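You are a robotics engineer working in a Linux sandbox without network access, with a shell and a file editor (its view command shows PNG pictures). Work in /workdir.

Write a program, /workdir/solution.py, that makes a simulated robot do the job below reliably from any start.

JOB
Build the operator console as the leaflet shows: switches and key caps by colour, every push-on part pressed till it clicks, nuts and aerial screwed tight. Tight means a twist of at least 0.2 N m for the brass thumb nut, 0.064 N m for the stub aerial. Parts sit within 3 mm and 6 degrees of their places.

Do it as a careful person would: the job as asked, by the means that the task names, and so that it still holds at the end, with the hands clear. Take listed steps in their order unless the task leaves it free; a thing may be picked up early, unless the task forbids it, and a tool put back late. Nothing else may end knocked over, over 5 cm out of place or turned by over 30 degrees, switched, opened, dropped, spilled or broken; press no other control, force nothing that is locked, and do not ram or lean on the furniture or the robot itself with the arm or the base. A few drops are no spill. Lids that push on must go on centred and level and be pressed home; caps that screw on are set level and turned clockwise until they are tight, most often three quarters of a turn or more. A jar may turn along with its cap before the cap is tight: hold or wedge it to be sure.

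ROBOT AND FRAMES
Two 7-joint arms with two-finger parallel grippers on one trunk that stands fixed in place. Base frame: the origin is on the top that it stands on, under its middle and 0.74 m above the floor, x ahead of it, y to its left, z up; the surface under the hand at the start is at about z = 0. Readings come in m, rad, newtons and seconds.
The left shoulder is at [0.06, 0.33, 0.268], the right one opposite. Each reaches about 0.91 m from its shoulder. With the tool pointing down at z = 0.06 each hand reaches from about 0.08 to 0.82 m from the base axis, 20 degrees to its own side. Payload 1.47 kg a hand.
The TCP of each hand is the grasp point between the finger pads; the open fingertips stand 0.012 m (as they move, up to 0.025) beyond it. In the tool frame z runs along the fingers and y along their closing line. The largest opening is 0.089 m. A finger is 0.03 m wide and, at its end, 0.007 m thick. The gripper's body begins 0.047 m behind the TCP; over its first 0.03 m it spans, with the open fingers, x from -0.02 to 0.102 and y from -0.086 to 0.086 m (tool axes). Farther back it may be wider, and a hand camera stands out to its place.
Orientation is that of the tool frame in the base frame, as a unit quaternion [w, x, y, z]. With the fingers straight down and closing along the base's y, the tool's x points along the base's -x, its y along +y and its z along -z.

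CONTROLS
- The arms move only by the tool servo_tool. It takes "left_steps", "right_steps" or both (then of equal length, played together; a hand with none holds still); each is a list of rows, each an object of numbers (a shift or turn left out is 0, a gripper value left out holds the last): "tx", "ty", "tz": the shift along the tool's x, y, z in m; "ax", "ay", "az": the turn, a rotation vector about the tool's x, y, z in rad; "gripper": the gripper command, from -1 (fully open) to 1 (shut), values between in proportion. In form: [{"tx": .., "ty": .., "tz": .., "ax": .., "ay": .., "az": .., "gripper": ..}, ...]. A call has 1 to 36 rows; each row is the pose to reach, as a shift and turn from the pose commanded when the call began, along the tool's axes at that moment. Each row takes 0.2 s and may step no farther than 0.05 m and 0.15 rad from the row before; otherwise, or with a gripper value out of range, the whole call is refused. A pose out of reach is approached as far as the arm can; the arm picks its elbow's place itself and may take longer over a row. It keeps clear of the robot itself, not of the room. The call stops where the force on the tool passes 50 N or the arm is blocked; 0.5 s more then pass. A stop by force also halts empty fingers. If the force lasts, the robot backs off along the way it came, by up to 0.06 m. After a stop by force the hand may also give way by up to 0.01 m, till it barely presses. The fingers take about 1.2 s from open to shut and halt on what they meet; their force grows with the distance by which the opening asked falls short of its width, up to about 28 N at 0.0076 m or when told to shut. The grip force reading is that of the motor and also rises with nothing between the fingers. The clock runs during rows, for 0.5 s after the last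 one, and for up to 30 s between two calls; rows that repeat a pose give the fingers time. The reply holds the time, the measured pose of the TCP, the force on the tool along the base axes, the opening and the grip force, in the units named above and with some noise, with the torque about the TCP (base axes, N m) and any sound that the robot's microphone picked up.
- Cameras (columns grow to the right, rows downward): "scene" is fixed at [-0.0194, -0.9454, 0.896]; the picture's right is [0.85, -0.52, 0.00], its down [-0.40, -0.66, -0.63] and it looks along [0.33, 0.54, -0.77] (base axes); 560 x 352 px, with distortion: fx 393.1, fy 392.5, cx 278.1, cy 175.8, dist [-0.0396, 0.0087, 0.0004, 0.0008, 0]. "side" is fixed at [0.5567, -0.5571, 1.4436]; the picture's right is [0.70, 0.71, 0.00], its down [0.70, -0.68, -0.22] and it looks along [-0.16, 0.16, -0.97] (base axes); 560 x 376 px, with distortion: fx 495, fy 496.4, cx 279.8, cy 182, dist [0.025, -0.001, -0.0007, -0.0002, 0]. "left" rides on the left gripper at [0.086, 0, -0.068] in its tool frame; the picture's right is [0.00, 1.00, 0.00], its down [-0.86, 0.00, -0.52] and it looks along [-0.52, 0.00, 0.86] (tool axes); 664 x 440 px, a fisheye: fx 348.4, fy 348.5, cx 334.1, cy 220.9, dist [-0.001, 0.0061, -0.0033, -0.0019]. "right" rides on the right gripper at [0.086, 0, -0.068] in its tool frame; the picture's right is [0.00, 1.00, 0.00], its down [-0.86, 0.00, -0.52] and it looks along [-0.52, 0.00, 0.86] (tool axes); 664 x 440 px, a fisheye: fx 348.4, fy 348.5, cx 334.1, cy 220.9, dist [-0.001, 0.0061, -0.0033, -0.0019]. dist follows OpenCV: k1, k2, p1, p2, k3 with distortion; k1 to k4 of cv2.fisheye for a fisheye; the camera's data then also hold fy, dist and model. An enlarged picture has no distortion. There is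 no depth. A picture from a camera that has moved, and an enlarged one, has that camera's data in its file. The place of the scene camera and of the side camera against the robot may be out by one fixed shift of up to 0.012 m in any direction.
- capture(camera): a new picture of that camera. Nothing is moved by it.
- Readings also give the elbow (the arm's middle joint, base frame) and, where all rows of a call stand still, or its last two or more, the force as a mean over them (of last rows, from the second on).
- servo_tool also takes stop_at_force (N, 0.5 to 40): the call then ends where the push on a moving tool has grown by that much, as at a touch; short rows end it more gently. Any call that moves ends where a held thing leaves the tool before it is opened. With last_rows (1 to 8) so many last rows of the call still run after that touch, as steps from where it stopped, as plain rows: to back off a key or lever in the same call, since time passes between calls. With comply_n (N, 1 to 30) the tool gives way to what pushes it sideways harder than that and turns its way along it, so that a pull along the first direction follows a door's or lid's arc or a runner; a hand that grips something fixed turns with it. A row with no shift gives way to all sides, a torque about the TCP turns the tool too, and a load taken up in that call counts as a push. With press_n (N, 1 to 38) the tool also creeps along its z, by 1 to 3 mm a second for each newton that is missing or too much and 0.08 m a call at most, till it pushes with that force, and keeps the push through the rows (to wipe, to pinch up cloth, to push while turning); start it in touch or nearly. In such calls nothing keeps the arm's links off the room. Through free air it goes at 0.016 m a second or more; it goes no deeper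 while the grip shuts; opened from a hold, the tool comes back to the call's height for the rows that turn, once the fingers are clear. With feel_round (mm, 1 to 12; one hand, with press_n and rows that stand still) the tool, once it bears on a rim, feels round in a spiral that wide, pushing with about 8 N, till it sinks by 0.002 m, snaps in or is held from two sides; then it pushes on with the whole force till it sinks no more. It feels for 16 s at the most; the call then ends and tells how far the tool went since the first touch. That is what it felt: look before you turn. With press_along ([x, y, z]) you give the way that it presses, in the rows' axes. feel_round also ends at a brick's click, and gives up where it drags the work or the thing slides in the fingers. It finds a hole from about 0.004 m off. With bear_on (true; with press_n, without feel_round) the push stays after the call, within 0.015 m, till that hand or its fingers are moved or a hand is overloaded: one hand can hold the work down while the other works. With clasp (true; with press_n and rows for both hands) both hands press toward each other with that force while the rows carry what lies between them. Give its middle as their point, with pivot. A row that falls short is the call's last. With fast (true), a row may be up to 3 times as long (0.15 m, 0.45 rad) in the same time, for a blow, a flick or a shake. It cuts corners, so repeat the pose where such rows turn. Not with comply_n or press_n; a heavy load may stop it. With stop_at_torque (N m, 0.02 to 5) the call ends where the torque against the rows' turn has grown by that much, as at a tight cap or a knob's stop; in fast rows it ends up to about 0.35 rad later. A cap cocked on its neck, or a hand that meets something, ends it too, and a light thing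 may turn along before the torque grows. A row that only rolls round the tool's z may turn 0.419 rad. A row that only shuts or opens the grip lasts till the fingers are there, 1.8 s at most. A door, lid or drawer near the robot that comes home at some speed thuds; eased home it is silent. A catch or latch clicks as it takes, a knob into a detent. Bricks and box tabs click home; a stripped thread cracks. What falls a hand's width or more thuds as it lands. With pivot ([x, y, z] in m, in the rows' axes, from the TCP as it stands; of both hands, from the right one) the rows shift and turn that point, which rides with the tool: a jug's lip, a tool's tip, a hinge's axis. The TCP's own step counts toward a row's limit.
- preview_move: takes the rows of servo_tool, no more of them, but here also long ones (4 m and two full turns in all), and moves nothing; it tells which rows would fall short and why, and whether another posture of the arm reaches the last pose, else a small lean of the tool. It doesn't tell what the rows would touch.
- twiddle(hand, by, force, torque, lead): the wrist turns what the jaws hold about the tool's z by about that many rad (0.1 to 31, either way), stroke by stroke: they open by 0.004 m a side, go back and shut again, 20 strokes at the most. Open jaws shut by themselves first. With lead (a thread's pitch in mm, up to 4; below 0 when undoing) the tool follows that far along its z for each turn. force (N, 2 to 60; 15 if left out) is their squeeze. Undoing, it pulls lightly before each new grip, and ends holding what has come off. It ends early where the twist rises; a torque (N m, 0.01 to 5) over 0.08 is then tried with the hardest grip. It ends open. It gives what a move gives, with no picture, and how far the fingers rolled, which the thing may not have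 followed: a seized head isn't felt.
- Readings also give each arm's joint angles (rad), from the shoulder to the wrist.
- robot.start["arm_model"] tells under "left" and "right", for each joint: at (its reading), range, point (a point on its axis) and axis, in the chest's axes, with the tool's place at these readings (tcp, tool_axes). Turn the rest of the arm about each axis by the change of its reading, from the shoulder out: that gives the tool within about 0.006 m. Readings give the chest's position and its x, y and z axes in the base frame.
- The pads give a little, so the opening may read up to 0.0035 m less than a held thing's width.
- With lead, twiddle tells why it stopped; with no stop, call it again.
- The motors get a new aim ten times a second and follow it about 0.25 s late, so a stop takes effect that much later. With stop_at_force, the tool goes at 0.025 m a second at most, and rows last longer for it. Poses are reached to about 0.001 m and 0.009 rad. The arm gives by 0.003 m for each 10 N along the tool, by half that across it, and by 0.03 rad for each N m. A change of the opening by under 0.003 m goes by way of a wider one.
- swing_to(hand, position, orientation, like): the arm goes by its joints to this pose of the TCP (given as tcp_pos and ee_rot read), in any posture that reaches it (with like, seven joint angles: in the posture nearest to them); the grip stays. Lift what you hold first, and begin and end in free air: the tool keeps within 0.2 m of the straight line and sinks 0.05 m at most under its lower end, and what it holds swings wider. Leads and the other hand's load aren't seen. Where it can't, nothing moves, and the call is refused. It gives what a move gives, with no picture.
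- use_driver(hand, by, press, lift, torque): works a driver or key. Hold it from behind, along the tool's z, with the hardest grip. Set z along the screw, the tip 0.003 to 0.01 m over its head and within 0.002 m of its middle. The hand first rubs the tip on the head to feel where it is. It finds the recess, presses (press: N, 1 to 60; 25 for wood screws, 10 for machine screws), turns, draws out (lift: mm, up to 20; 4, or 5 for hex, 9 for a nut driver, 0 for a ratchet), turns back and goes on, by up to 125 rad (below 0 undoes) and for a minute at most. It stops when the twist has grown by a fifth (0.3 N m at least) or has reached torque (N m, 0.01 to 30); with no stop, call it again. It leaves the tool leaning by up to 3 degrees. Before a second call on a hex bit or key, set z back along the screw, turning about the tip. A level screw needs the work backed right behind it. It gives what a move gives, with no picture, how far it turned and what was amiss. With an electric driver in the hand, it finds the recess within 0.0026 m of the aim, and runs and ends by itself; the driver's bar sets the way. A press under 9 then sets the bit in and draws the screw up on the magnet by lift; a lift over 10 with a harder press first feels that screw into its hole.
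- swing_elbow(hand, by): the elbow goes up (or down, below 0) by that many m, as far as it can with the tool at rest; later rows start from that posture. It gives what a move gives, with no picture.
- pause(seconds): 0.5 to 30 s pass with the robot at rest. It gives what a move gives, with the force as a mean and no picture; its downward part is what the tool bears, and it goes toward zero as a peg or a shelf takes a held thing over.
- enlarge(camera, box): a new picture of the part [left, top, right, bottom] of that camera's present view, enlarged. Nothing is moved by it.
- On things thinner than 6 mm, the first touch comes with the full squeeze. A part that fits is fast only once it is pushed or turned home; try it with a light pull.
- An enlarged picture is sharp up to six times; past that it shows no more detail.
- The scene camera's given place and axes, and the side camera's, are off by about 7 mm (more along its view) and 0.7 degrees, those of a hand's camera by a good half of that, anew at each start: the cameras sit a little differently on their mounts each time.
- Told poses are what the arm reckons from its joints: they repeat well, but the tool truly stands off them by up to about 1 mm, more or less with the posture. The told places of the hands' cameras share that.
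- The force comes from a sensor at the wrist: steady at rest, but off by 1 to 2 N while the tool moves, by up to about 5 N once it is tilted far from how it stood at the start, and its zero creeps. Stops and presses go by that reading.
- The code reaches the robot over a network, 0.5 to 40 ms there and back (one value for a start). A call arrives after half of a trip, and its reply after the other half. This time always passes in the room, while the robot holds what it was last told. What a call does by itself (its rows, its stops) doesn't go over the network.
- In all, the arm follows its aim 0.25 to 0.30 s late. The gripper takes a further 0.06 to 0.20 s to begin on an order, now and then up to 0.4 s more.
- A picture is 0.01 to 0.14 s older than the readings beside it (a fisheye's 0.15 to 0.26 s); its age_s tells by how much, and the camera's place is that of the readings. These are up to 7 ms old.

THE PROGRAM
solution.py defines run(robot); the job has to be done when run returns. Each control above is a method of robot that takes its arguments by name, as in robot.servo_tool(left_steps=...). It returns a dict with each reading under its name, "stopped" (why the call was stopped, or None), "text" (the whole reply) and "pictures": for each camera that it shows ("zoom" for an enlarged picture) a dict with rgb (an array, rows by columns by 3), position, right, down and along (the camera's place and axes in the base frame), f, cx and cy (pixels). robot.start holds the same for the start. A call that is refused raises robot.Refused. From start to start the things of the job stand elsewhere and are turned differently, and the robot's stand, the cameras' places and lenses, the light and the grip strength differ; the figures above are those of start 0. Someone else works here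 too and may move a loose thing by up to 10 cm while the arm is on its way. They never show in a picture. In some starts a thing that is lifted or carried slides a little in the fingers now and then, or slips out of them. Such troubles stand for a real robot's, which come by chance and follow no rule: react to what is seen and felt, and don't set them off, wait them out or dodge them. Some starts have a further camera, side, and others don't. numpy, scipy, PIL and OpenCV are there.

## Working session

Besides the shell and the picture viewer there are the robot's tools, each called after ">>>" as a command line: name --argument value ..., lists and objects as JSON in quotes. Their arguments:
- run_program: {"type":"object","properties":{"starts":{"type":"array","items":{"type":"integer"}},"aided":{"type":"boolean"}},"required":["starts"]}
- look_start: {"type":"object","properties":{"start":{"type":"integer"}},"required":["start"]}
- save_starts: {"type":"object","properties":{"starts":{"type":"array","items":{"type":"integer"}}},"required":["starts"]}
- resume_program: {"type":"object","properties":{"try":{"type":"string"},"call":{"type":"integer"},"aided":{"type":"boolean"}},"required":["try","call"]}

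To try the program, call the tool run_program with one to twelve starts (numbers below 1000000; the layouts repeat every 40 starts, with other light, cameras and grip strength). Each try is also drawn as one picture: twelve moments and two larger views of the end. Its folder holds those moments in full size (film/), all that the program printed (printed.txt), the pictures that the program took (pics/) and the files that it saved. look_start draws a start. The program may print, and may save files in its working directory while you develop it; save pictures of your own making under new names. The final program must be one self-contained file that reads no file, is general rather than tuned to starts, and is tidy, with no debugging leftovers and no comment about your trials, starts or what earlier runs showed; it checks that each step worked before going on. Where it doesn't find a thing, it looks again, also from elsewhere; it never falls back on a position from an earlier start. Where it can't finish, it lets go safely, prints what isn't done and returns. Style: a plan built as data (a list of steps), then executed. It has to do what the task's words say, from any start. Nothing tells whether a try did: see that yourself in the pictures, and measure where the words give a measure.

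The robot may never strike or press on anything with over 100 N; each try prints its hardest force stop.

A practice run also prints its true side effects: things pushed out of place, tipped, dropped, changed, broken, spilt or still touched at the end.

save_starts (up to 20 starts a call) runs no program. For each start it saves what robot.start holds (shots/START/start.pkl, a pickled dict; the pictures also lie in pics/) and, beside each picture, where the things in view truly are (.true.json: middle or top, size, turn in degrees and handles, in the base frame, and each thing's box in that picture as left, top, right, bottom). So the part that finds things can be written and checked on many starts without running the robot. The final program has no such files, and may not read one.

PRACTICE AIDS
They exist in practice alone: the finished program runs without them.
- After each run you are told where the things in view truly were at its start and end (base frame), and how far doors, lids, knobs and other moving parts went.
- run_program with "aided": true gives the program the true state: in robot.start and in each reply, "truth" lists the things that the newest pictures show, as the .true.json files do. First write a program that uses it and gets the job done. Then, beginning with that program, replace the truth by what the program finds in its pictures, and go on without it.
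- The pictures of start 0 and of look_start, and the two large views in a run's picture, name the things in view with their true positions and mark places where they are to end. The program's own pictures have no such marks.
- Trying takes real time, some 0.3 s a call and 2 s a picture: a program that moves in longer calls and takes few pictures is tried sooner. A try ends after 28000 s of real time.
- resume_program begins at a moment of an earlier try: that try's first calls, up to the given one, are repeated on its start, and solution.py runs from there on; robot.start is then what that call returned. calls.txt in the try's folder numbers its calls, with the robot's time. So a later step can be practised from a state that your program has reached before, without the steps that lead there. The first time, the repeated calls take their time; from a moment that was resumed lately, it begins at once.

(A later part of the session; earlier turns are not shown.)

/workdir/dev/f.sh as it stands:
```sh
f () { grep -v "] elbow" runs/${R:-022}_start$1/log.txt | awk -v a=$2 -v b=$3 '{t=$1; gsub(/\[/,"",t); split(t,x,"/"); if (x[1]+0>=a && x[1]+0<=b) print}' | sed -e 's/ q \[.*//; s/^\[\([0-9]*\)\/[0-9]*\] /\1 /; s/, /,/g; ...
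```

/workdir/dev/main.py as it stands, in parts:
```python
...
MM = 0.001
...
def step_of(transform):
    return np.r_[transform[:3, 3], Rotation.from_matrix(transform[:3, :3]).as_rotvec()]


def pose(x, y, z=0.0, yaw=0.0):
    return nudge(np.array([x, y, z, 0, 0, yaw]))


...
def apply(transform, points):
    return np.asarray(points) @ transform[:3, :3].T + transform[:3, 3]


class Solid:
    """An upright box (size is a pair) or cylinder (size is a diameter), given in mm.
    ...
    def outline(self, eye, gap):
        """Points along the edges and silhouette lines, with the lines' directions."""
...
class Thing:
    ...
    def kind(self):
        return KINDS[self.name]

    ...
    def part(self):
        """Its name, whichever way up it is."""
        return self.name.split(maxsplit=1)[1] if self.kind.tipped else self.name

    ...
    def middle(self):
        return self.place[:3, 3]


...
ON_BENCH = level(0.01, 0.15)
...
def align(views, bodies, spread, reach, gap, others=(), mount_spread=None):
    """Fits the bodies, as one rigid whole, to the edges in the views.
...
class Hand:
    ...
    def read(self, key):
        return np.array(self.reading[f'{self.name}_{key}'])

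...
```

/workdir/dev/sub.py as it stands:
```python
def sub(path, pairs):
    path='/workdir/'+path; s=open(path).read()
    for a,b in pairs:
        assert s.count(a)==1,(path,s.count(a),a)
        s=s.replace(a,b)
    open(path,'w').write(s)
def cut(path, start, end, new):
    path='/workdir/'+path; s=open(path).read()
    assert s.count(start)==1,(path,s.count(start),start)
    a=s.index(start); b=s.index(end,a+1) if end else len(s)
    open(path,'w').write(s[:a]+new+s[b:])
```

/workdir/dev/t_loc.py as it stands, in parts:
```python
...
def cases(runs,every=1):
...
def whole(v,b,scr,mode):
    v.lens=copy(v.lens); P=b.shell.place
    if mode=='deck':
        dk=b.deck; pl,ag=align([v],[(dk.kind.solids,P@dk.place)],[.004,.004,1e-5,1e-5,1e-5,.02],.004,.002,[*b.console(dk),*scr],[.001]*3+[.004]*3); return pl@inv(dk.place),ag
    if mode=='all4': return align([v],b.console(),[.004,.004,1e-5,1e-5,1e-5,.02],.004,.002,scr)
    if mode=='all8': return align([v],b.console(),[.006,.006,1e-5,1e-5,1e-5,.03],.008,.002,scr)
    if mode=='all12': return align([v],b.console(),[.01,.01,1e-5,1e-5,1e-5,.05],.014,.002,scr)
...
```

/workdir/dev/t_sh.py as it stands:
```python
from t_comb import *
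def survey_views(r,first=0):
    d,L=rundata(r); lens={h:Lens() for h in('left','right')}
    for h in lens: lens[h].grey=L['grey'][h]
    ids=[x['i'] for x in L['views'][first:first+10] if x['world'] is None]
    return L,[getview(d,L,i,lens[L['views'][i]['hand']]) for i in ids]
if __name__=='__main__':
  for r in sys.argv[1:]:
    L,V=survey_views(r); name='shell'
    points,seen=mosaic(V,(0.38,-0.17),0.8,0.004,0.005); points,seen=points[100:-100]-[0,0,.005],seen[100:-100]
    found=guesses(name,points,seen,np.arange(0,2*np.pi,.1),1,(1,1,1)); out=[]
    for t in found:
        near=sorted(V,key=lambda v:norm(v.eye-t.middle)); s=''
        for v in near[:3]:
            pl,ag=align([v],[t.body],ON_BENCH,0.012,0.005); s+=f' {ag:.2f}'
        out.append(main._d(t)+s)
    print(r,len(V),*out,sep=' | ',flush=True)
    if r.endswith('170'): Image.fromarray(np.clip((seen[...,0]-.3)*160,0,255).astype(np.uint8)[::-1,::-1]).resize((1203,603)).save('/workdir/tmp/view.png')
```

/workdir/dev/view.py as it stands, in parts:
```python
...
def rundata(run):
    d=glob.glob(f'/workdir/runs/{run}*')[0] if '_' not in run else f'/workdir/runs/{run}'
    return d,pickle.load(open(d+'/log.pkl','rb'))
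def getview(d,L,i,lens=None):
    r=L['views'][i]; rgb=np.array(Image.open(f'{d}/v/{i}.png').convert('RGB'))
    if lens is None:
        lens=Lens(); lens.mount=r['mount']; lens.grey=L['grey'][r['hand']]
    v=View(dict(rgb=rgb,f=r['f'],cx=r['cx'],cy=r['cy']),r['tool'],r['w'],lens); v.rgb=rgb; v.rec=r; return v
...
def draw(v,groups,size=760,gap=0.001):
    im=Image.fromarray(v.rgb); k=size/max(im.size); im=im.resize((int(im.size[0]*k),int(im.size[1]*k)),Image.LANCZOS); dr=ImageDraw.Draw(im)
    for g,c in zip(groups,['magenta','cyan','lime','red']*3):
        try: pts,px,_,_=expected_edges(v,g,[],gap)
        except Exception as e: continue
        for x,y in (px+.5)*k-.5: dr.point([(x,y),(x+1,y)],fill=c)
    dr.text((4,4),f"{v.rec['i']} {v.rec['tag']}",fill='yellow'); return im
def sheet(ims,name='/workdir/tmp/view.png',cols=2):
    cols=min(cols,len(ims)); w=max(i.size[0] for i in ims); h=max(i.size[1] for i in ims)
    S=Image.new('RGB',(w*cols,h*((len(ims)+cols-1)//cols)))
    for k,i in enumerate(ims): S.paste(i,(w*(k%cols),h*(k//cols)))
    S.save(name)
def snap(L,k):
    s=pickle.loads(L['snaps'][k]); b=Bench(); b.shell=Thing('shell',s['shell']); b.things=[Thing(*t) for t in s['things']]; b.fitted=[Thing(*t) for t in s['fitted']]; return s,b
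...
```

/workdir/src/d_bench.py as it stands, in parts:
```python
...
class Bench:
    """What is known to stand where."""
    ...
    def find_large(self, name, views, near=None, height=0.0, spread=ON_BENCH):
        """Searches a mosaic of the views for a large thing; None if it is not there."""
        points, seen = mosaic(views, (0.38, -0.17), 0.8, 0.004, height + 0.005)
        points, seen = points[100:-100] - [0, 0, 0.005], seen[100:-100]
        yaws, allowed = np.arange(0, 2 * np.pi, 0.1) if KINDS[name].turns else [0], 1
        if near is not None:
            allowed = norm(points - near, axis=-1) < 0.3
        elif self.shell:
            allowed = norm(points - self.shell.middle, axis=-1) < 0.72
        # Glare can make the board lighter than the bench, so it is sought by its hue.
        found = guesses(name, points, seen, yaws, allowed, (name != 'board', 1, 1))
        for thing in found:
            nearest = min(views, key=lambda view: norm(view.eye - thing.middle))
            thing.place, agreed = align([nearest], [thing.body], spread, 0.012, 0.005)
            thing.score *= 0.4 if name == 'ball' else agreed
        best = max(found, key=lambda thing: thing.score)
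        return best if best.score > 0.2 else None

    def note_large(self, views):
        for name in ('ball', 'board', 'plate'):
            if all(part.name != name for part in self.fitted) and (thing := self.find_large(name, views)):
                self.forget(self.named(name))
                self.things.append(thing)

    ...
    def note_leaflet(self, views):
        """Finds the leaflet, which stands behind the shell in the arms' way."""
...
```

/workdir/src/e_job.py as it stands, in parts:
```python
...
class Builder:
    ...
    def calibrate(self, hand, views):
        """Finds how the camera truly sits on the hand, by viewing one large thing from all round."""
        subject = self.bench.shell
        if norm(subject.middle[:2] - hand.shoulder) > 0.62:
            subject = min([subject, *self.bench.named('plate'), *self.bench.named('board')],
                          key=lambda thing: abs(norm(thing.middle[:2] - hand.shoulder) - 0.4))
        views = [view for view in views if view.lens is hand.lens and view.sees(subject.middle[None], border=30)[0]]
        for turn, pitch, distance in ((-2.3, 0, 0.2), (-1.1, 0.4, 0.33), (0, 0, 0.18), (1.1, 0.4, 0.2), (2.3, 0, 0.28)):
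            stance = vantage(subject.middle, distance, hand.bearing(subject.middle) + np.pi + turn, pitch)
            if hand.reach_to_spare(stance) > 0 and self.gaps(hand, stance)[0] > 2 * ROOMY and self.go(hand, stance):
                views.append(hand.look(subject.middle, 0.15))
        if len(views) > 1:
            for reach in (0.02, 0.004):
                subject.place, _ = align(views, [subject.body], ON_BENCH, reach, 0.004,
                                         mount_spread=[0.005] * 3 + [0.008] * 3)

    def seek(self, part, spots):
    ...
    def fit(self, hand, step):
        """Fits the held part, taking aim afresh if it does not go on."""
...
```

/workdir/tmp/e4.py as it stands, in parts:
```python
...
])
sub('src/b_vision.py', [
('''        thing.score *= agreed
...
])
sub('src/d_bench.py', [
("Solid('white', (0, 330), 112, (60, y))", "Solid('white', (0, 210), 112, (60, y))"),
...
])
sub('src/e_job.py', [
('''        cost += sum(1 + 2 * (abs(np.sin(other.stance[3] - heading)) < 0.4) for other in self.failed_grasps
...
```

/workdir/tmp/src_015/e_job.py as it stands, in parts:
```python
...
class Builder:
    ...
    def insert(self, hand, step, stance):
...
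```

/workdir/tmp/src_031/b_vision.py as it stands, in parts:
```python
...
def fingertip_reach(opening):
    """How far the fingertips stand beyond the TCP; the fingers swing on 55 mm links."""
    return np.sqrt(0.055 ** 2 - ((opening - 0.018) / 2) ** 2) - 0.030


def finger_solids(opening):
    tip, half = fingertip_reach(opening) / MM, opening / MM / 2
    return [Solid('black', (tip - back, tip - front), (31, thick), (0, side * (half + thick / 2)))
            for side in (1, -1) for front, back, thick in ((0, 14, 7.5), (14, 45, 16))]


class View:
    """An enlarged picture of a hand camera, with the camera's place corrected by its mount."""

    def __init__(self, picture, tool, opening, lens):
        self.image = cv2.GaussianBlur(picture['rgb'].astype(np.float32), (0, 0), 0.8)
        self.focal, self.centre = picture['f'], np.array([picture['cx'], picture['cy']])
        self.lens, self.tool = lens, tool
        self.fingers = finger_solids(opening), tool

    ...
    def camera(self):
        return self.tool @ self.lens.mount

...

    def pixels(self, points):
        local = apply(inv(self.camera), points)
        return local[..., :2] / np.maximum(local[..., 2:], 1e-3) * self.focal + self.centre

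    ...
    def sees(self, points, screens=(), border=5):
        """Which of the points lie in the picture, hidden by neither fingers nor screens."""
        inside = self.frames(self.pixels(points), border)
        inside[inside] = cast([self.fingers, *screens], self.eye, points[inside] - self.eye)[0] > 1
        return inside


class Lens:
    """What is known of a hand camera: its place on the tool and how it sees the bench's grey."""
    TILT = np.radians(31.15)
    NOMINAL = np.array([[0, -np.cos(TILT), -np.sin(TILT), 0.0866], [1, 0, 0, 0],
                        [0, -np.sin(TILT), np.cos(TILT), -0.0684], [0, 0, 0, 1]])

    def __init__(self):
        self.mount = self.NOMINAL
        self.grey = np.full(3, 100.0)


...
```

View /workdir/tmp/view.png

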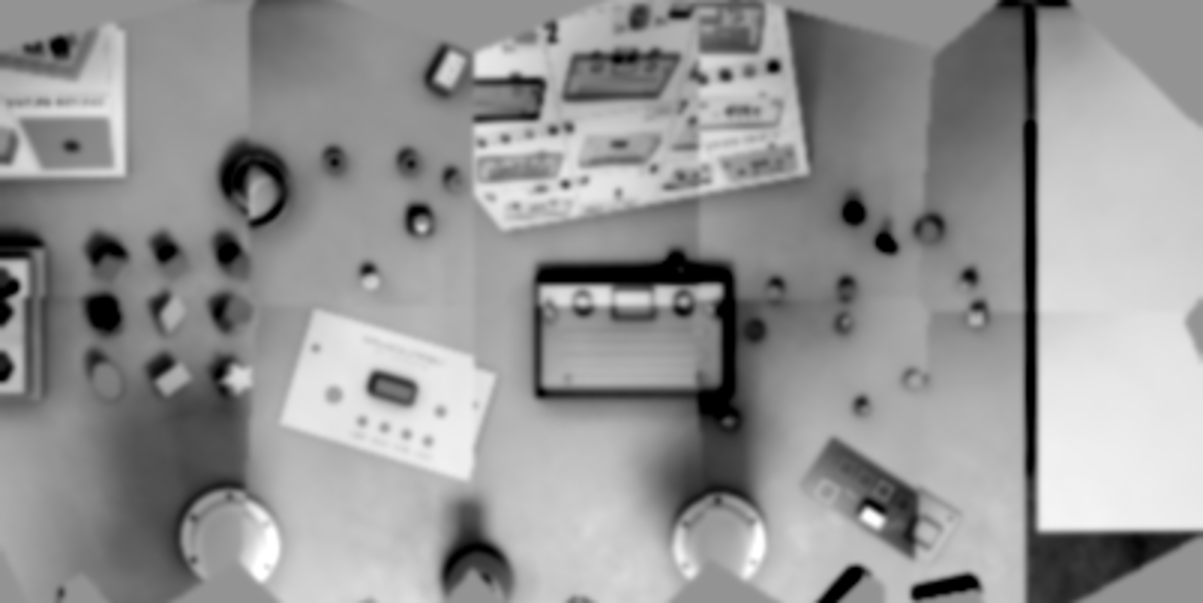

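```bash
cd /workdir/dev; cat > t_m.py <<'E'
from t_sh import *
ims=[]
for r,xy in (('034_start170',(.336,-.214)),('034_start163',(.332,-.122))):
    L,V=survey_views(r); t=Thing('shell',pose(*xy,0,np.radians(-91.3)))
    near=sorted(V,key=lambda v:norm(v.eye-t.middle))
    for v in near[:3]:
        pl,ag=align([v],[t.body],ON_BENCH,0.012,0.005)
        pl2,ag2=align([v],[(t.kind.solids,pl)],ON_BENCH,0.006,0.005)
        pl3,ag3=align([v],[t.body],[.01,.01,.005,.01,.01,.15],0.012,0.005)
        pl4,ag4=align([v],[t.body],ON_BENCH,0.025,0.005)
        print(r,v.rec['i'],f'{ag:.2f}',pl[:2,3],f'again {ag2:.2f} free {ag3:.2f}',step_of(pl3),f'wide {ag4:.2f}',pl4[:2,3])
        if v is near[0]: ims.append(draw(v,[[(t.kind.solids,pl)],[t.body]],800,0.002))
sheet(ims)
E
OMP_NUM_THREADS=1 timeout 500 python3 t_m.py; grep -h "] mount" ../runs/034_*/log.txt | grep right | cut -c1-110
```

```text
034_start170 0 0.24 [ 0.3313 -0.21  ] again 0.42 free 0.73 [ 0.33   -0.214  -0.0089 -0.0042  0.0036 -1.5696] wide 0.40 [ 0.3263 -0.2103]
034_start170 1 0.46 [ 0.3335 -0.2131] again 0.47 free 0.77 [ 0.3315 -0.2122 -0.0058 -0.0002  0.0044 -1.5694] wide 0.46 [ 0.3335 -0.2131]
034_start170 5 0.43 [ 0.3333 -0.2122] again 0.43 free 0.60 [ 0.3344 -0.2099 -0.007  -0.0003  0.0065 -1.5688] wide 0.43 [ 0.3334 -0.2123]
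034_start163 0 0.38 [ 0.3273 -0.1201] again 0.38 free 0.71 [ 0.3307 -0.1206 -0.0082 -0.0009 -0.0005 -1.575 ] wide 0.38 [ 0.3273 -0.1204]
034_start163 1 0.44 [ 0.3324 -0.1195] again 0.45 free 0.79 [ 0.3295 -0.1166 -0.0079  0.001  -0.0016 -1.5745] wide 0.43 [ 0.3317 -0.1166]
034_start163 6 0.59 [ 0.3368 -0.1157] again 0.58 free 0.53 [ 0.3359 -0.1177 -0.0032 -0.0009 -0.0008 -1.5861] wide 0.59 [ 0.3368 -0.1157]
[126/218] mount right [1.4, 4.7, 6.9]mm [-3, 0, 8]mrad shell(0.335,-0.315,-90;0.32) [0.335, -0.315, -0.0]
[126/216] mount right [-4.1, -3.0, 3.6]mm [1, -1, -10]mrad shell(0.335,-0.315,-90;0.41) [0.335, -0.315, 0.0]
[130/225] mount right [-0.2, -5.0, -9.4]mm [1, 0, -6]mrad shell(0.335,-0.115,-90;0.23) [0.335, -0.115, -0.0]
[126/211] mount right [-0.8, -0.2, -1.3]mm [1, 3, -2]mrad shell(0.335,-0.114,-90;0.45) [0.335, -0.114, -0.0]
[126/209] mount right [-0.7, -0.4, -0.0]mm [4, 4, -7]mrad shell(0.335,-0.215,-90;0.45) [0.335, -0.215, -0.0]
[143/239] mount right [-0.5, -3.5, 1.9]mm [-5, 0, -2]mrad shell(0.335,-0.015,-90;0.36) [0.335, -0.015, 0.0]
[134/219] mount right [-3.6, 2.5, -2.6]mm [6, 5, 9]mrad shell(0.334,-0.015,-90;0.31) [0.334, -0.015, -0.0]
[140/236] mount right [-1.9, 0.4, -0.4]mm [-3, 0, 4]mrad shell(0.335,-0.215,-90;0.41) [0.335, -0.215, -0.0]
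[128/212] mount right [-1.2, 4.8, 2.1]mm [8, -3, 1]mrad shell(0.335,-0.215,-90;0.49) [0.335, -0.215, 0.0]
[132/216] mount right [-2.7, 1.4, -2.0]mm [-5, 0, -2]mrad shell(0.335,-0.214,-90;0.38) [0.335, -0.214, -0.0]
[141/227] mount right [2.3, -0.5, 4.7]mm [0, -6, -5]mrad shell(0.335,-0.015,-90;0.33) [0.335, -0.015, -0.0]
```

View /workdir/tmp/view.png

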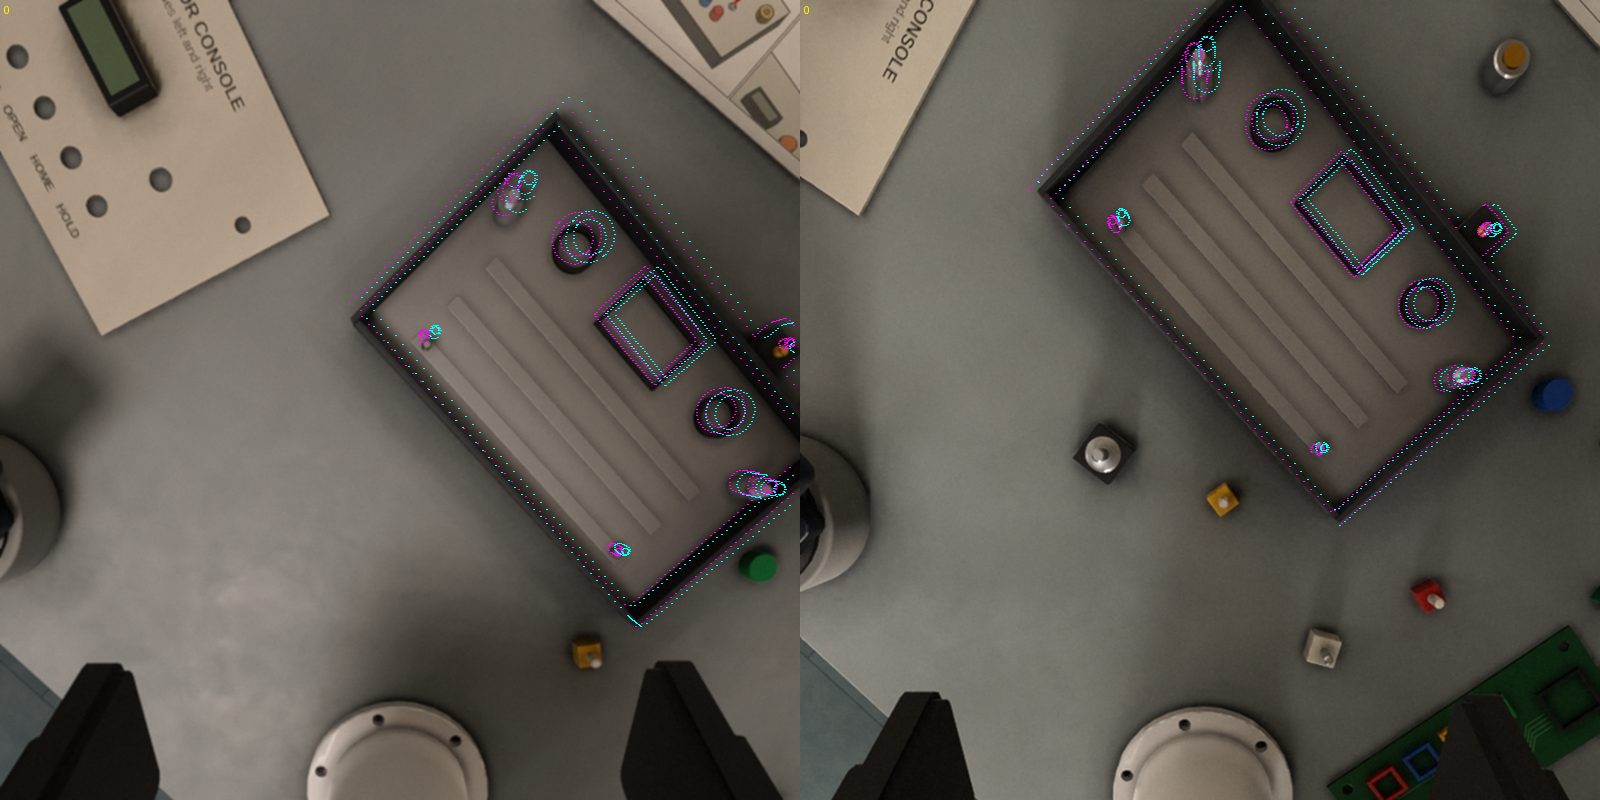

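```bash
cd /workdir; python3 - <<'E'
import sys; sys.path.insert(0,'dev')
from sub import *
sub('src/b_vision.py',[('''                        [0, -np.sin(TILT), np.cos(TILT), -0.0684], [0, 0, 0, 1]])

    def __init__(self):
        self.mount = self.NOMINAL
''','''                        [0, -np.sin(TILT), np.cos(TILT), -0.0684], [0, 0, 0, 1]])
    PLAY = [0.005] * 3 + [0.008] * 3        # how far the true mount may be off the nominal one

    def __init__(self):
        self.mount, self.play = self.NOMINAL, self.PLAY
'''),
('''    def pixels(self, points):
''','''    def detached(self):
        """A copy whose mount can be corrected for this picture alone."""
        other = copy(self)
        other.lens = copy(self.lens)
        return other

    def pixels(self, points):
''')])
sub('src/d_bench.py',[('''            nearest = min(views, key=lambda view: norm(view.eye - thing.middle))
            thing.place, agreed = align([nearest], [thing.body], spread, 0.012, 0.005)
''','''            first, *others = sorted(views, key=lambda view: norm(view.eye - thing.middle))[:2]
            fits = [align([view.detached()], [thing.body], spread, 0.012, 0.005, mount_spread=view.lens.play)
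                    for view in [first, *(view for view in others if view.sees(thing.middle[None], border=60)[0])]]
            thing.place, agreed = max(fits, key=lambda fit: fit[1])
''')])
sub('src/e_job.py',[('''                subject.place, _ = align(views, [subject.body], ON_BENCH, reach, 0.004,
                                         mount_spread=[0.005] * 3 + [0.008] * 3)
''','''                subject.place, _ = align(views, [subject.body], ON_BENCH, reach, 0.004, mount_spread=Lens.PLAY)
            hand.lens.play = None
''')])
E
cd dev; cat > t_s2.py <<'E'
from t_sh import *
main.trace=lambda *a,**k:0
for r in sys.argv[1:]:
    L,V=survey_views(r); b=Bench(); b.shell=b.find_large('shell',V)
    if b.shell is None: print(r,'NO SHELL'); continue
    lf=b.note_leaflet(V); b.note_large(V); s=''
    if L['snaps']:
        sn,bb=snap(L,0); tr={t.name:t for t in [bb.shell]+bb.things if t.kind.large}
        err=lambda t: f'{norm((t.middle-tr[t.name].middle)[:2])*1000:.0f}mm' if t.name in tr else 'new'
        s=' missing '+str(set(tr)-{t.name for t in [b.shell]+b.things}) if set(tr)-{t.name for t in [b.shell]+b.things} else ''
    else: err=lambda t: str(t.middle[:2].round(3))
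    print(r[-8:],*[f'{t.name} {t.score:.2f} {err(t)}' for t in [b.shell]+b.things],s,sep=' | ',flush=True)
E
(OMP_NUM_THREADS=1 timeout 500 python3 t_s2.py $(cd ../runs; ls -d 034_* 028_*) > ../tmp/s2a.txt 2>&1 &) ; sleep 6; OMP_NUM_THREADS=1 timeout 500 python3 t_s2.py $(cd ../runs; ls -d 031_* 024_*) > ../tmp/s2b.txt 2>&1; sleep 12; cat ../tmp/s2a.txt ../tmp/s2b.txt | sed 's/0\././g; s/.*start//'
```

```text
152 | shell .52 1mm | leaflet .54 3mm | ball .28 1mm | board .63 2mm | plate .82 3mm | 
80 | shell .50 1mm | leaflet .71 2mm | ball .32 5mm | board .81 2mm | plate .79 2mm | 
81 | shell .44 1mm | leaflet .99 2mm | ball .30 2mm | board .72 2mm | plate .77 2mm | 
83 | shell .52 5mm | leaflet .59 5mm | ball .30 6mm | board .82 5mm | plate .86 4mm | 
85 | shell .45 7mm | leaflet .53 6mm | ball .31 10mm | board .74 7mm | plate .85 5mm | 
86 | shell .50 1mm | leaflet .52 3mm | ball .30 7mm | board .82 1mm | plate .79 1mm | 
87 | shell .48 1mm | leaflet .58 3mm | ball .31 3mm | board .67 6mm | plate .76 1mm | 
89 | shell .56 3mm | leaflet .40 6mm | ball .29 4mm | board .67 5mm | plate .78 2mm | 
90 | shell .49 3mm | leaflet .40 4mm | ball .33 4mm | board .72 4mm | plate .88 5mm | 
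91 | shell .49 4mm | leaflet .41 2mm | ball .30 9mm | board .85 3mm | plate .88 6mm | 
94 | shell .54 2mm | leaflet .44 4mm | ball .32 2mm | board .79 1mm | plate .83 3mm | 
97 | shell .49 3mm | leaflet .73 1mm | ball .31 5mm | board .75 1mm | plate .81 2mm | 
160 | shell .44 7mm | leaflet .53 8mm | ball .31 4mm | board .76 6mm | plate .77 6mm | 
161 | shell .45 4mm | leaflet .78 7mm | ball .30 9mm | board .70 5mm | plate .62 6mm | 
163 | shell .48 7mm | leaflet .59 10mm | ball .29 3mm | board .84 6mm | plate .85 2mm | 
166 | shell .50 0mm | leaflet .68 1mm | ball .32 9mm | board .83 1mm | plate .81 7mm | 
170 | shell .42 [ .333 -.214] | leaflet .36 [ .607 -.228] | ball .32 [.53  .285] | board .67 [ .11  -.542] | plate .88 [.255 .112] | 
173 | shell .48 2mm | leaflet .52 0mm | ball .30 7mm | board .88 2mm | plate .85 3mm | 
189 | shell .35 4mm | leaflet .61 2mm | ball .31 7mm | board .78 2mm | plate .79 5mm | 
191 | shell .36 1mm | leaflet .56 2mm | ball .30 5mm | board .83 2mm | plate .81 5mm | 
193 | shell .47 3mm | leaflet .20 23mm | ball .30 9mm | board .78 4mm | plate .90 4mm | 
197 | shell .56 4mm | leaflet .55 2mm | ball .30 2mm | board .76 3mm | plate .87 1mm | 
198 | shell .41 3mm | leaflet .65 3mm | ball .30 5mm | board .78 4mm | plate .68 2mm | 
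199 | shell .41 1mm | leaflet .37 3mm | ball .31 6mm | board .78 1mm | plate .75 7mm | 
100 | shell .37 6mm | leaflet .50 3mm | ball .30 0mm | board .80 4mm | plate .85 2mm | 
101 | shell .48 9mm | leaflet .44 10mm | ball .30 3mm | board .76 9mm | plate .79 3mm | 
107 | shell .52 2mm | leaflet .76 2mm | ball .31 4mm | board .84 2mm | plate .83 1mm | 
108 | shell .43 1mm | leaflet .61 4mm | ball .32 8mm | board .84 1mm | plate .88 7mm | 
110 | shell .52 5mm | leaflet .83 6mm | ball .32 7mm | board .84 4mm | plate .80 5mm | 
112 | shell .47 2mm | leaflet .59 14mm | ball .30 3mm | board .60 1mm | plate .86 3mm | 
114 | shell .44 5mm | leaflet .43 5mm | ball .32 5mm | board .80 5mm | plate .70 5mm | 
115 | shell .52 2mm | leaflet .76 2mm | ball .30 5mm | board .73 3mm | plate .83 2mm | 
116 | shell .47 6mm | leaflet .44 3mm | ball .31 2mm | board .78 6mm | plate .78 1mm | 
82 | shell .40 2mm | leaflet .33 0mm | ball .34 9mm | board .82 2mm | plate .85 6mm | 
96 | shell .48 5mm | leaflet .65 3mm | ball .30 4mm | board .71 2mm | plate .80 6mm | 
98 | shell .57 4mm | leaflet .43 1mm | ball .29 6mm | board .88 1mm | plate .78 4mm | 
102 | shell .46 3mm | leaflet .56 0mm | ball .30 4mm | board .64 2mm | plate .84 1mm | 
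103 | shell .46 2mm | leaflet .53 2mm | ball .29 3mm | board .75 2mm | plate .75 3mm | 
104 | shell .46 5mm | leaflet .45 3mm | ball .32 4mm | board .78 3mm | plate .75 4mm | 
105 | shell .38 5mm | leaflet .41 4mm | ball .30 4mm | board .83 7mm | plate .51 3mm | 
106 | shell .50 6mm | leaflet .59 7mm | ball .29 10mm | board .83 3mm | plate .80 7mm | 
125 | shell .45 5mm | leaflet .51 3mm | ball .31 6mm | board .72 5mm | plate .85 5mm | 
84 | shell .47 6mm | leaflet .56 6mm | ball .30 1mm | board .74 6mm | plate .89 3mm | 
88 | shell .55 5mm | leaflet .52 6mm | ball .36 4mm | board .75 3mm | plate .81 4mm | 
92 | shell .51 1mm | leaflet .80 1mm | ball .31 10mm | board .76 1mm | plate .84 4mm | 
93 | shell .44 8mm | leaflet .55 8mm | ball .29 3mm | board .88 8mm | plate .80 2mm | 
95 | shell .43 3mm | leaflet .50 4mm | ball .32 2mm | board .78 4mm | plate .85 1mm | 
99 | shell .45 2mm | leaflet .79 1mm | ball .31 7mm | board .77 1mm | plate .82 5mm | 
```

```bash
cd /workdir; grep -h "] survey" runs/02[2-9]_*/log.txt runs/03*/log.txt | grep -o "leaflet([^)]*)" | sed 's/.*;//; s/)//' | sort -n | tr '\n' ' '; echo; grep -h "] survey" runs/034_start193/log.txt | grep -o "leaflet([^)]*)"; source dev/f.sh; for s in 160 163 173; do grep -B3 -A6 "did not close" runs/034_start$s/log.txt | grep -v elbow | cut -c1-130; echo; done; grep -B3 -A10 "MISHAP the shell" runs/034_start198/log.txt | grep -v elbow | cut -c1-130
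```

```text
0.19 0.28 0.46 0.57 0.59 0.59 0.62 0.64 0.64 0.65 0.66 0.66 0.66 0.67 0.67 0.68 0.68 0.68 0.68 0.68 0.69 0.69 0.70 0.70 0.71 0.71 0.72 0.72 0.74 0.74 0.75 0.75 0.75 0.75 0.75 0.76 0.76 0.76 0.76 0.77 0.77 0.77 0.77 0.78 0.78 0.78 0.78 0.79 0.79 0.80 0.81 0.81 0.82 0.84 0.84 0.86 0.87 0.88 0.89 
leaflet(0.662,-0.226,-90;0.76)
[200/389] after 0.87 [-0.0, -0.0, 0.0]mm [0, 0, 0]mrad v24
[200/389] ===== motor call 149
[207/397] measured motor(0.486,-0.370,-0;0.43) moved [-0.3, -0.3] v25
[215/404] MISHAP the fingers did not close on the motor
[222/411] MISHAP the motor is no longer where it was
[228/418] observe [0.458, -0.372] v27
[228/428] comb motor(0.484,-0.281,0;0.48) upturned motor(0.484,-0.283,-0;0.27) lying motor(0.493,-0.271,48;0.13) lying motor(0.493
[244/441] measured motor(0.484,-0.282,-0;0.62) moved [-0.0, -0.7] v28
[251/449] held 0.67 [0.114, 0.146, 0.0] v29

[155/339] ===== motor call 125
[185/358] measured motor(0.500,-0.116,-0;0.60) moved [-0.3, -1.2] v22
[194/365] MISHAP the fingers did not close on the motor
[199/373] measured motor(0.488,-0.012,-0;0.54) moved [-0.8, 0.8] v23
[204/381] measured motor(0.489,-0.012,0;0.53) moved [0.5, -0.4] v24
[216/392] held 0.73 [0.561, -0.236, 0.0] v25
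[217/394] picked left w 0.0199 gf 27.70 [0.49, -0.01, 0.1, 1.18, 0.0] q [0.4, 0.4, 0.4, 1.9, -0.2, 0.9, -1.2]
[223/402] held 0.83 [-0.021, 0.05, -0.0] v26

[368/577] after 0.84 [-0.0, -0.0, -0.1]mm [0, 0, 4]mrad v42
[368/577] ===== joystick call 283
[374/584] measured joystick(0.499,-0.073,36;0.66) moved [1.3, 1.0] v43
[384/593] MISHAP the fingers did not close on the joystick
[402/612] MISHAP the joystick is no longer where it was
[418/625] observe [0.49, -0.065] v45
[418/646] comb joystick(0.536,-0.112,36;0.14) lying joystick(0.323,-0.091,92;0.09) lying joystick(0.326,-0.091,92;0.09) lying joys
[448/671] observe [0.341, 0.064] v46
[448/689] comb lying joystick(0.400,-0.096,z9,15;0.04) lying joystick(0.372,-0.096,z9,103;0.04) lying joystick(0.373,-0.100,106;0.
[473/709] observe [0.65, -0.206] v47

[817/1262] picked right w 0.026 gf 27.90 [0.61, 0.05, 0.1, -2.36, -0.0] q [0.6, 0.9, 0.0, 1.2, 0.0, 1.1, -0.2]
[822/1271] held 0.86 [-0.148, 0.006, 0.0] v81
[822/1271] whole 0.38 [0.4, -0.7, 0.0]mm [0, 0, -2]mrad
[822/1271] MISHAP the shell is no longer where it was
[834/1283] set down nut(0.360,-0.035,-105;1.00)
[840/1289] observe [0.335, -0.415] v82
[844/1293] observe [0.335, -0.015] v83
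[847/1298] observe [0.335, -0.215] v84
[856/1311] measured nut(0.360,-0.035,0;0.88) moved [0.3, -0.0] v85
[865/1323] held 0.88 [-0.054, -0.297, -0.0] v86
[867/1325] picked right w 0.026 gf 27.60 [0.36, -0.03, 0.09, -2.36, 0.0] q [0.5, 0.1, 0.3, 2.4, -0.0, 0.7, 0.0]
[870/1331] held 0.86 [-0.031, 0.021, -0.0] v87
[870/1332] whole 0.42 [-0.4, 0.1, 0.0]mm [0, 0, -3]mrad
[870/1332] deck 0.50 [-0.2, -0.2, 0.0]mm [0, 0, 2]mrad
```

```bash
cd /workdir; grep -H "] survey" runs/02[2-9]_*/log.txt runs/03*/log.txt | grep -E "leaflet\([^)]*;0\.[1-4]" | sed -E 's/:.*(leaflet\([^)]*\)).*/ \1/'; for t in whole deck guide after; do echo -n "$t: "; grep -h "] $t " runs/028_*/log.txt runs/031_*/log.txt runs/034_*/log.txt | awk '{print $3}' | sort -n | awk '{a[NR]=$1} END{for(i=1;i<=14;i++) printf "%s ",a[i]; print "... 5%:",a[int(NR*.05)],"med",a[int(NR/2)],"n",NR}'; done; cd dev; OMP_NUM_THREADS=1 timeout 200 python3 view.py 034_start198 81 87
```

```text
runs/022_start32/log.txt leaflet(0.593,-0.208,-86;0.28)
runs/024_start112/log.txt leaflet(0.593,-0.208,-85;0.19)
runs/028_start94/log.txt leaflet(0.559,-0.177,-88;0.46)
whole: 0.37 0.38 0.38 0.41 0.41 0.42 0.42 0.42 0.43 0.43 0.43 0.45 0.45 0.45 ... 5%: 0.56 med 0.76 n 1278
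deck: 0.50 0.53 0.53 0.54 0.54 0.55 0.56 0.56 0.56 0.56 0.56 0.57 0.58 0.58 ... 5%: 0.71 med 0.87 n 1275
guide: 0 0 0 0 0 0 0 0 0 0 0 0 0 0 ... 5%: 0 med 0.80 n 1275
after: 0.56 0.58 0.61 0.66 0.67 0.68 0.69 0.69 0.70 0.70 0.70 0.71 0.71 0.71 ... 5%: 0.75 med 0.87 n 668
```

View /workdir/tmp/view.png

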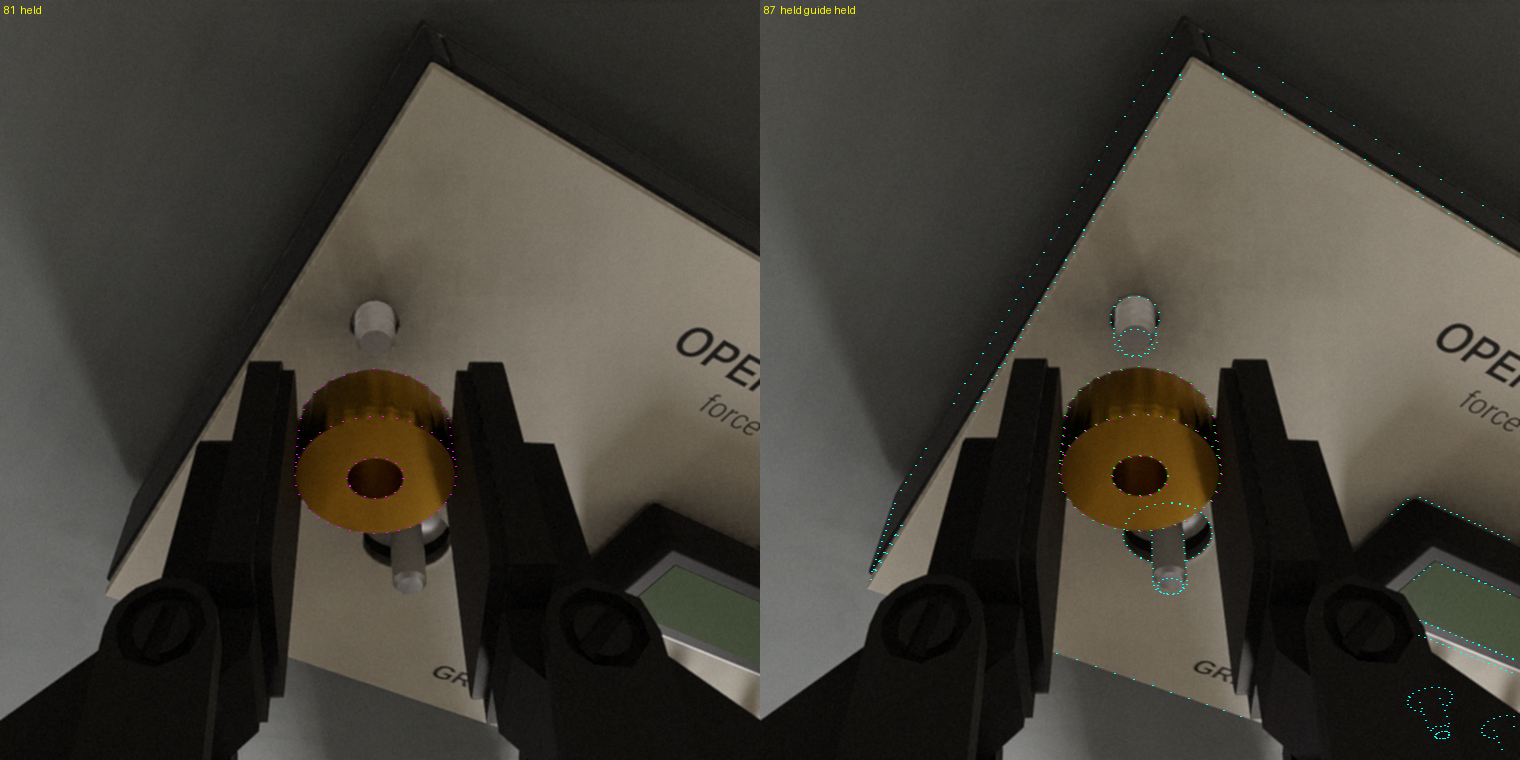

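```bash
cd /workdir; sed -n 1,40p dev/t_loc.py | cut -c1-220; python3 - <<'E'
import sys; sys.path.insert(0,'dev')
from sub import *
sub('src/b_vision.py',[('''    return [Solid('black', (tip - back, tip - front), (31, thick), (0, side * (half + thick / 2)))
            for side in (1, -1) for front, back, thick in ((0, 14, 7.5), (14, 45, 16))]
''','''    return [Solid('black', (tip - back, tip - front), (31, thick), (0, side * (half + thick / 2 + lean)),
                  lean=-side * lean)
            for side in (1, -1) for front, back, thick, lean in ((0, 14, 7.5, 0), (14, 45, 16, 0), (38, 75, 23, 20))]
''')])
E
cd dev; cat > t_m.py <<'E'
from t_comb import *
d,L=rundata('034_start198'); ims=[]
for i in (87,40,25,5,34,60):
    v=getview(d,L,i); im=draw(v,[],520); dr=ImageDraw.Draw(im); k=520/max(v.rgb.shape[:2])
    so,pl=v.fingers
    for s in so:
        p=apply(pl,s.outline(apply(inv(pl),v.eye),0.001)[0])
        for x,y in v.pixels(p)*k: dr.point([(x,y),(x+1,y)],fill='lime')
    ims.append(im.point(lambda x:min(255,int(255*(x/255)**.6))))
sheet(ims,cols=3)
E
OMP_NUM_THREADS=1 timeout 200 python3 t_m.py
```

```text
from view import *
import time
main.trace=lambda *a,**k: None
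def world(v):
    s,th,fi=v.rec['world']; b=Bench(); b.shell=Thing('shell',s.copy()); b.things=[Thing(*t) for t in th]; b.fitted=[Thing(*t) for t in fi]; return b
def cases(runs,every=1):
    for r in runs:
        d,L=rundata(r); last=None
        for rec in L['views']:
            if rec['tag']=='' and rec['world'] is not None: last=None
            if 'guide' not in rec['tag'] or rec['i']%every: continue
            v=getview(d,L,rec['i']); b=world(v); step=PLAN[len(b.fitted)-1]
            k=[t for t in rec['tag'].split()].index('guide'); ref=rec['bodies'][k][0][1]
            snapm=pickle.loads(L['snaps'][0])['lens'][0 if rec['hand']=='right' else 1][0]; cam=v.lens.mount.copy(); v.lens.mount=snapm
            if rec['load']: scr=[(KINDS[rec['load'][0]].solids,v.tool@rec['load'][1])]
            elif 'after' in rec['tag']: scr=[(KINDS[step.part].solids,b.shell.place@step.place)]
            else: scr=[]
            yield r,v,b,step,ref,scr,cam
def whole(v,b,scr,mode):
    v.lens=copy(v.lens); P=b.shell.place
    if mode=='deck':
        dk=b.deck; pl,ag=align([v],[(dk.kind.solids,P@dk.place)],[.004,.004,1e-5,1e-5,1e-5,.02],.004,.002,[*b.console(dk),*scr],[.001]*3+[.004]*3); return pl@inv(dk.place),ag
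    if mode=='all4': return align([v],b.console(),[.004,.004,1e-5,1e-5,1e-5,.02],.004,.002,scr)
    if mode=='all8': return align([v],b.console(),[.006,.006,1e-5,1e-5,1e-5,.03],.008,.002,scr)
    if mode=='all12': return align([v],b.console(),[.01,.01,1e-5,1e-5,1e-5,.05],.014,.002,scr)
if __name__=='__main__':
    rng=np.random.default_rng(0); out=[]; t=time.time()
    for r,v,b,step,ref,scr,cam in cases(sys.argv[2:],2):
        lens=v.lens; P=b.shell.place.copy()
        for size in (0,.004,.009):
            a=rng.uniform(0,7); b.shell.place=(ref@pose(size*np.cos(a),size*np.sin(a),0,size*3*rng.normal())) if size else P
            for mode in('deck','all4','all8','all12'):
                v.lens=lens; pl,ag=whole(v,b,scr,mode); e=norm((pl@step.place-ref@step.place)[:2,3])
                out.append((r,v.rec['i'],step.part,'after' in v.rec['tag'],size,mode,e,ag))
    pickle.dump(out,open(sys.argv[1],'wb')); print(len(out),time.time()-t)
```

View /workdir/tmp/view.png

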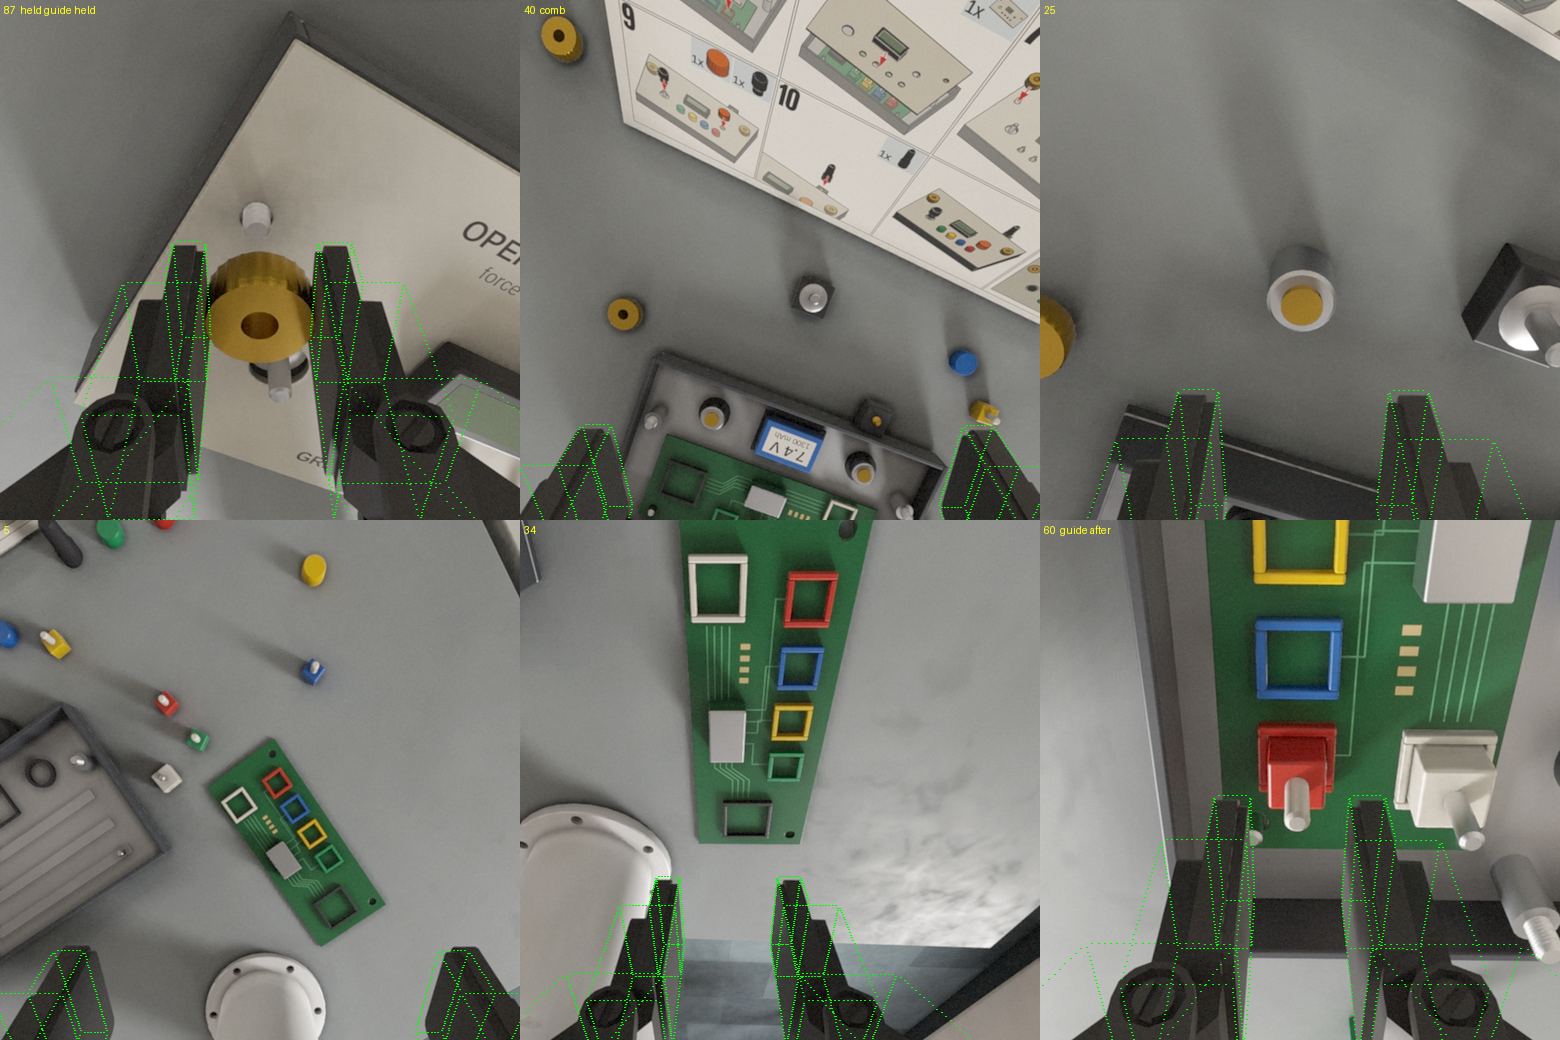

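```bash
cd /workdir; python3 - <<'E'
import sys; sys.path.insert(0,'dev')
from sub import *
cut('src/b_vision.py','def finger_solids(','class View:','''def finger_solids(opening):
    """The fingers and their links, as far as they hide things from the hand's camera."""
    tip, half = fingertip_reach(opening) / MM, opening / MM / 2
    return [Solid('black', (tip - back, tip - front), size, (0, side * (half + size[1] / 2 + lean)), lean=-side * lean)
            for front, back, size, lean in ((0, 14, (31, 7.5), 0), (14, 45, (31, 16), 0), (40, 80, (12, 23), 22))
            for side in (1, -1)]


''')
E
cd dev; cat > t_m.py <<'E'
from t_loc import *
import re
rng=np.random.default_rng(0); T=[];W=[]; t0=time.time()
for d in sorted(glob.glob('/workdir/runs/03[14]_*')+glob.glob('/workdir/runs/028_*')):
    r=os.path.basename(d); lines=open(d+'/log.txt').read().split('\n'); low={}
    for k,l in enumerate(lines):
        if '] whole' in l and float(l.split()[2])<0.5 and 'guide' in lines[k+2]: low[int(lines[k+2].split()[-1][1:])]=float(l.split()[2])
    if not low: continue
    for r,v,b,step,ref,scr,cam in cases([r]):
        if v.rec['i'] not in low: continue
        lens=v.lens; pl,ag=whole(v,b,scr,'all12'); T.append((step.part[:4],low[v.rec['i']],round(ag,2)))
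        for size in (.025,.05,.08):
            a=rng.uniform(0,7); b.shell.place=ref@pose(size*np.cos(a),size*np.sin(a),0,.1*rng.normal()); v.lens=lens; pl,ag=whole(v,b,scr,'all12')
            if norm((pl@step.place-ref@step.place)[:2,3])>.003: W.append(round(float(ag),2))
    if time.time()-t0>400: break
print(*[f'{a}:{b}>{c}' for a,b,c in T]); print(sorted(W)[::-1][:30],len(W))
E
OMP_NUM_THREADS=1 timeout 550 python3 t_m.py
```

```text
aeri:0.46>0.46 aeri:0.45>0.45 nut:0.42>0.42 nut:0.42>0.58 gree:0.49>0.58 aeri:0.43>0.43 aeri:0.47>0.47 nut:0.41>0.41 aeri:0.45>0.45 aeri:0.47>0.47 nut:0.43>0.53 aeri:0.45>0.45 aeri:0.46>0.46 gree:0.49>0.59 gree:0.49>0.5 aeri:0.41>0.41 aeri:0.49>0.49 nut:0.42>0.56 aeri:0.43>0.43
[0.6, 0.39, 0.38, 0.27, 0.22, 0.22, 0.19, 0.19, 0.18, 0.17, 0.16, 0.15, 0.15, 0.14, 0.14, 0.14, 0.14, 0.13, 0.13, 0.12, 0.12, 0.12, 0.12, 0.11, 0.11, 0.1, 0.1, 0.1, 0.1, 0.1] 57
```

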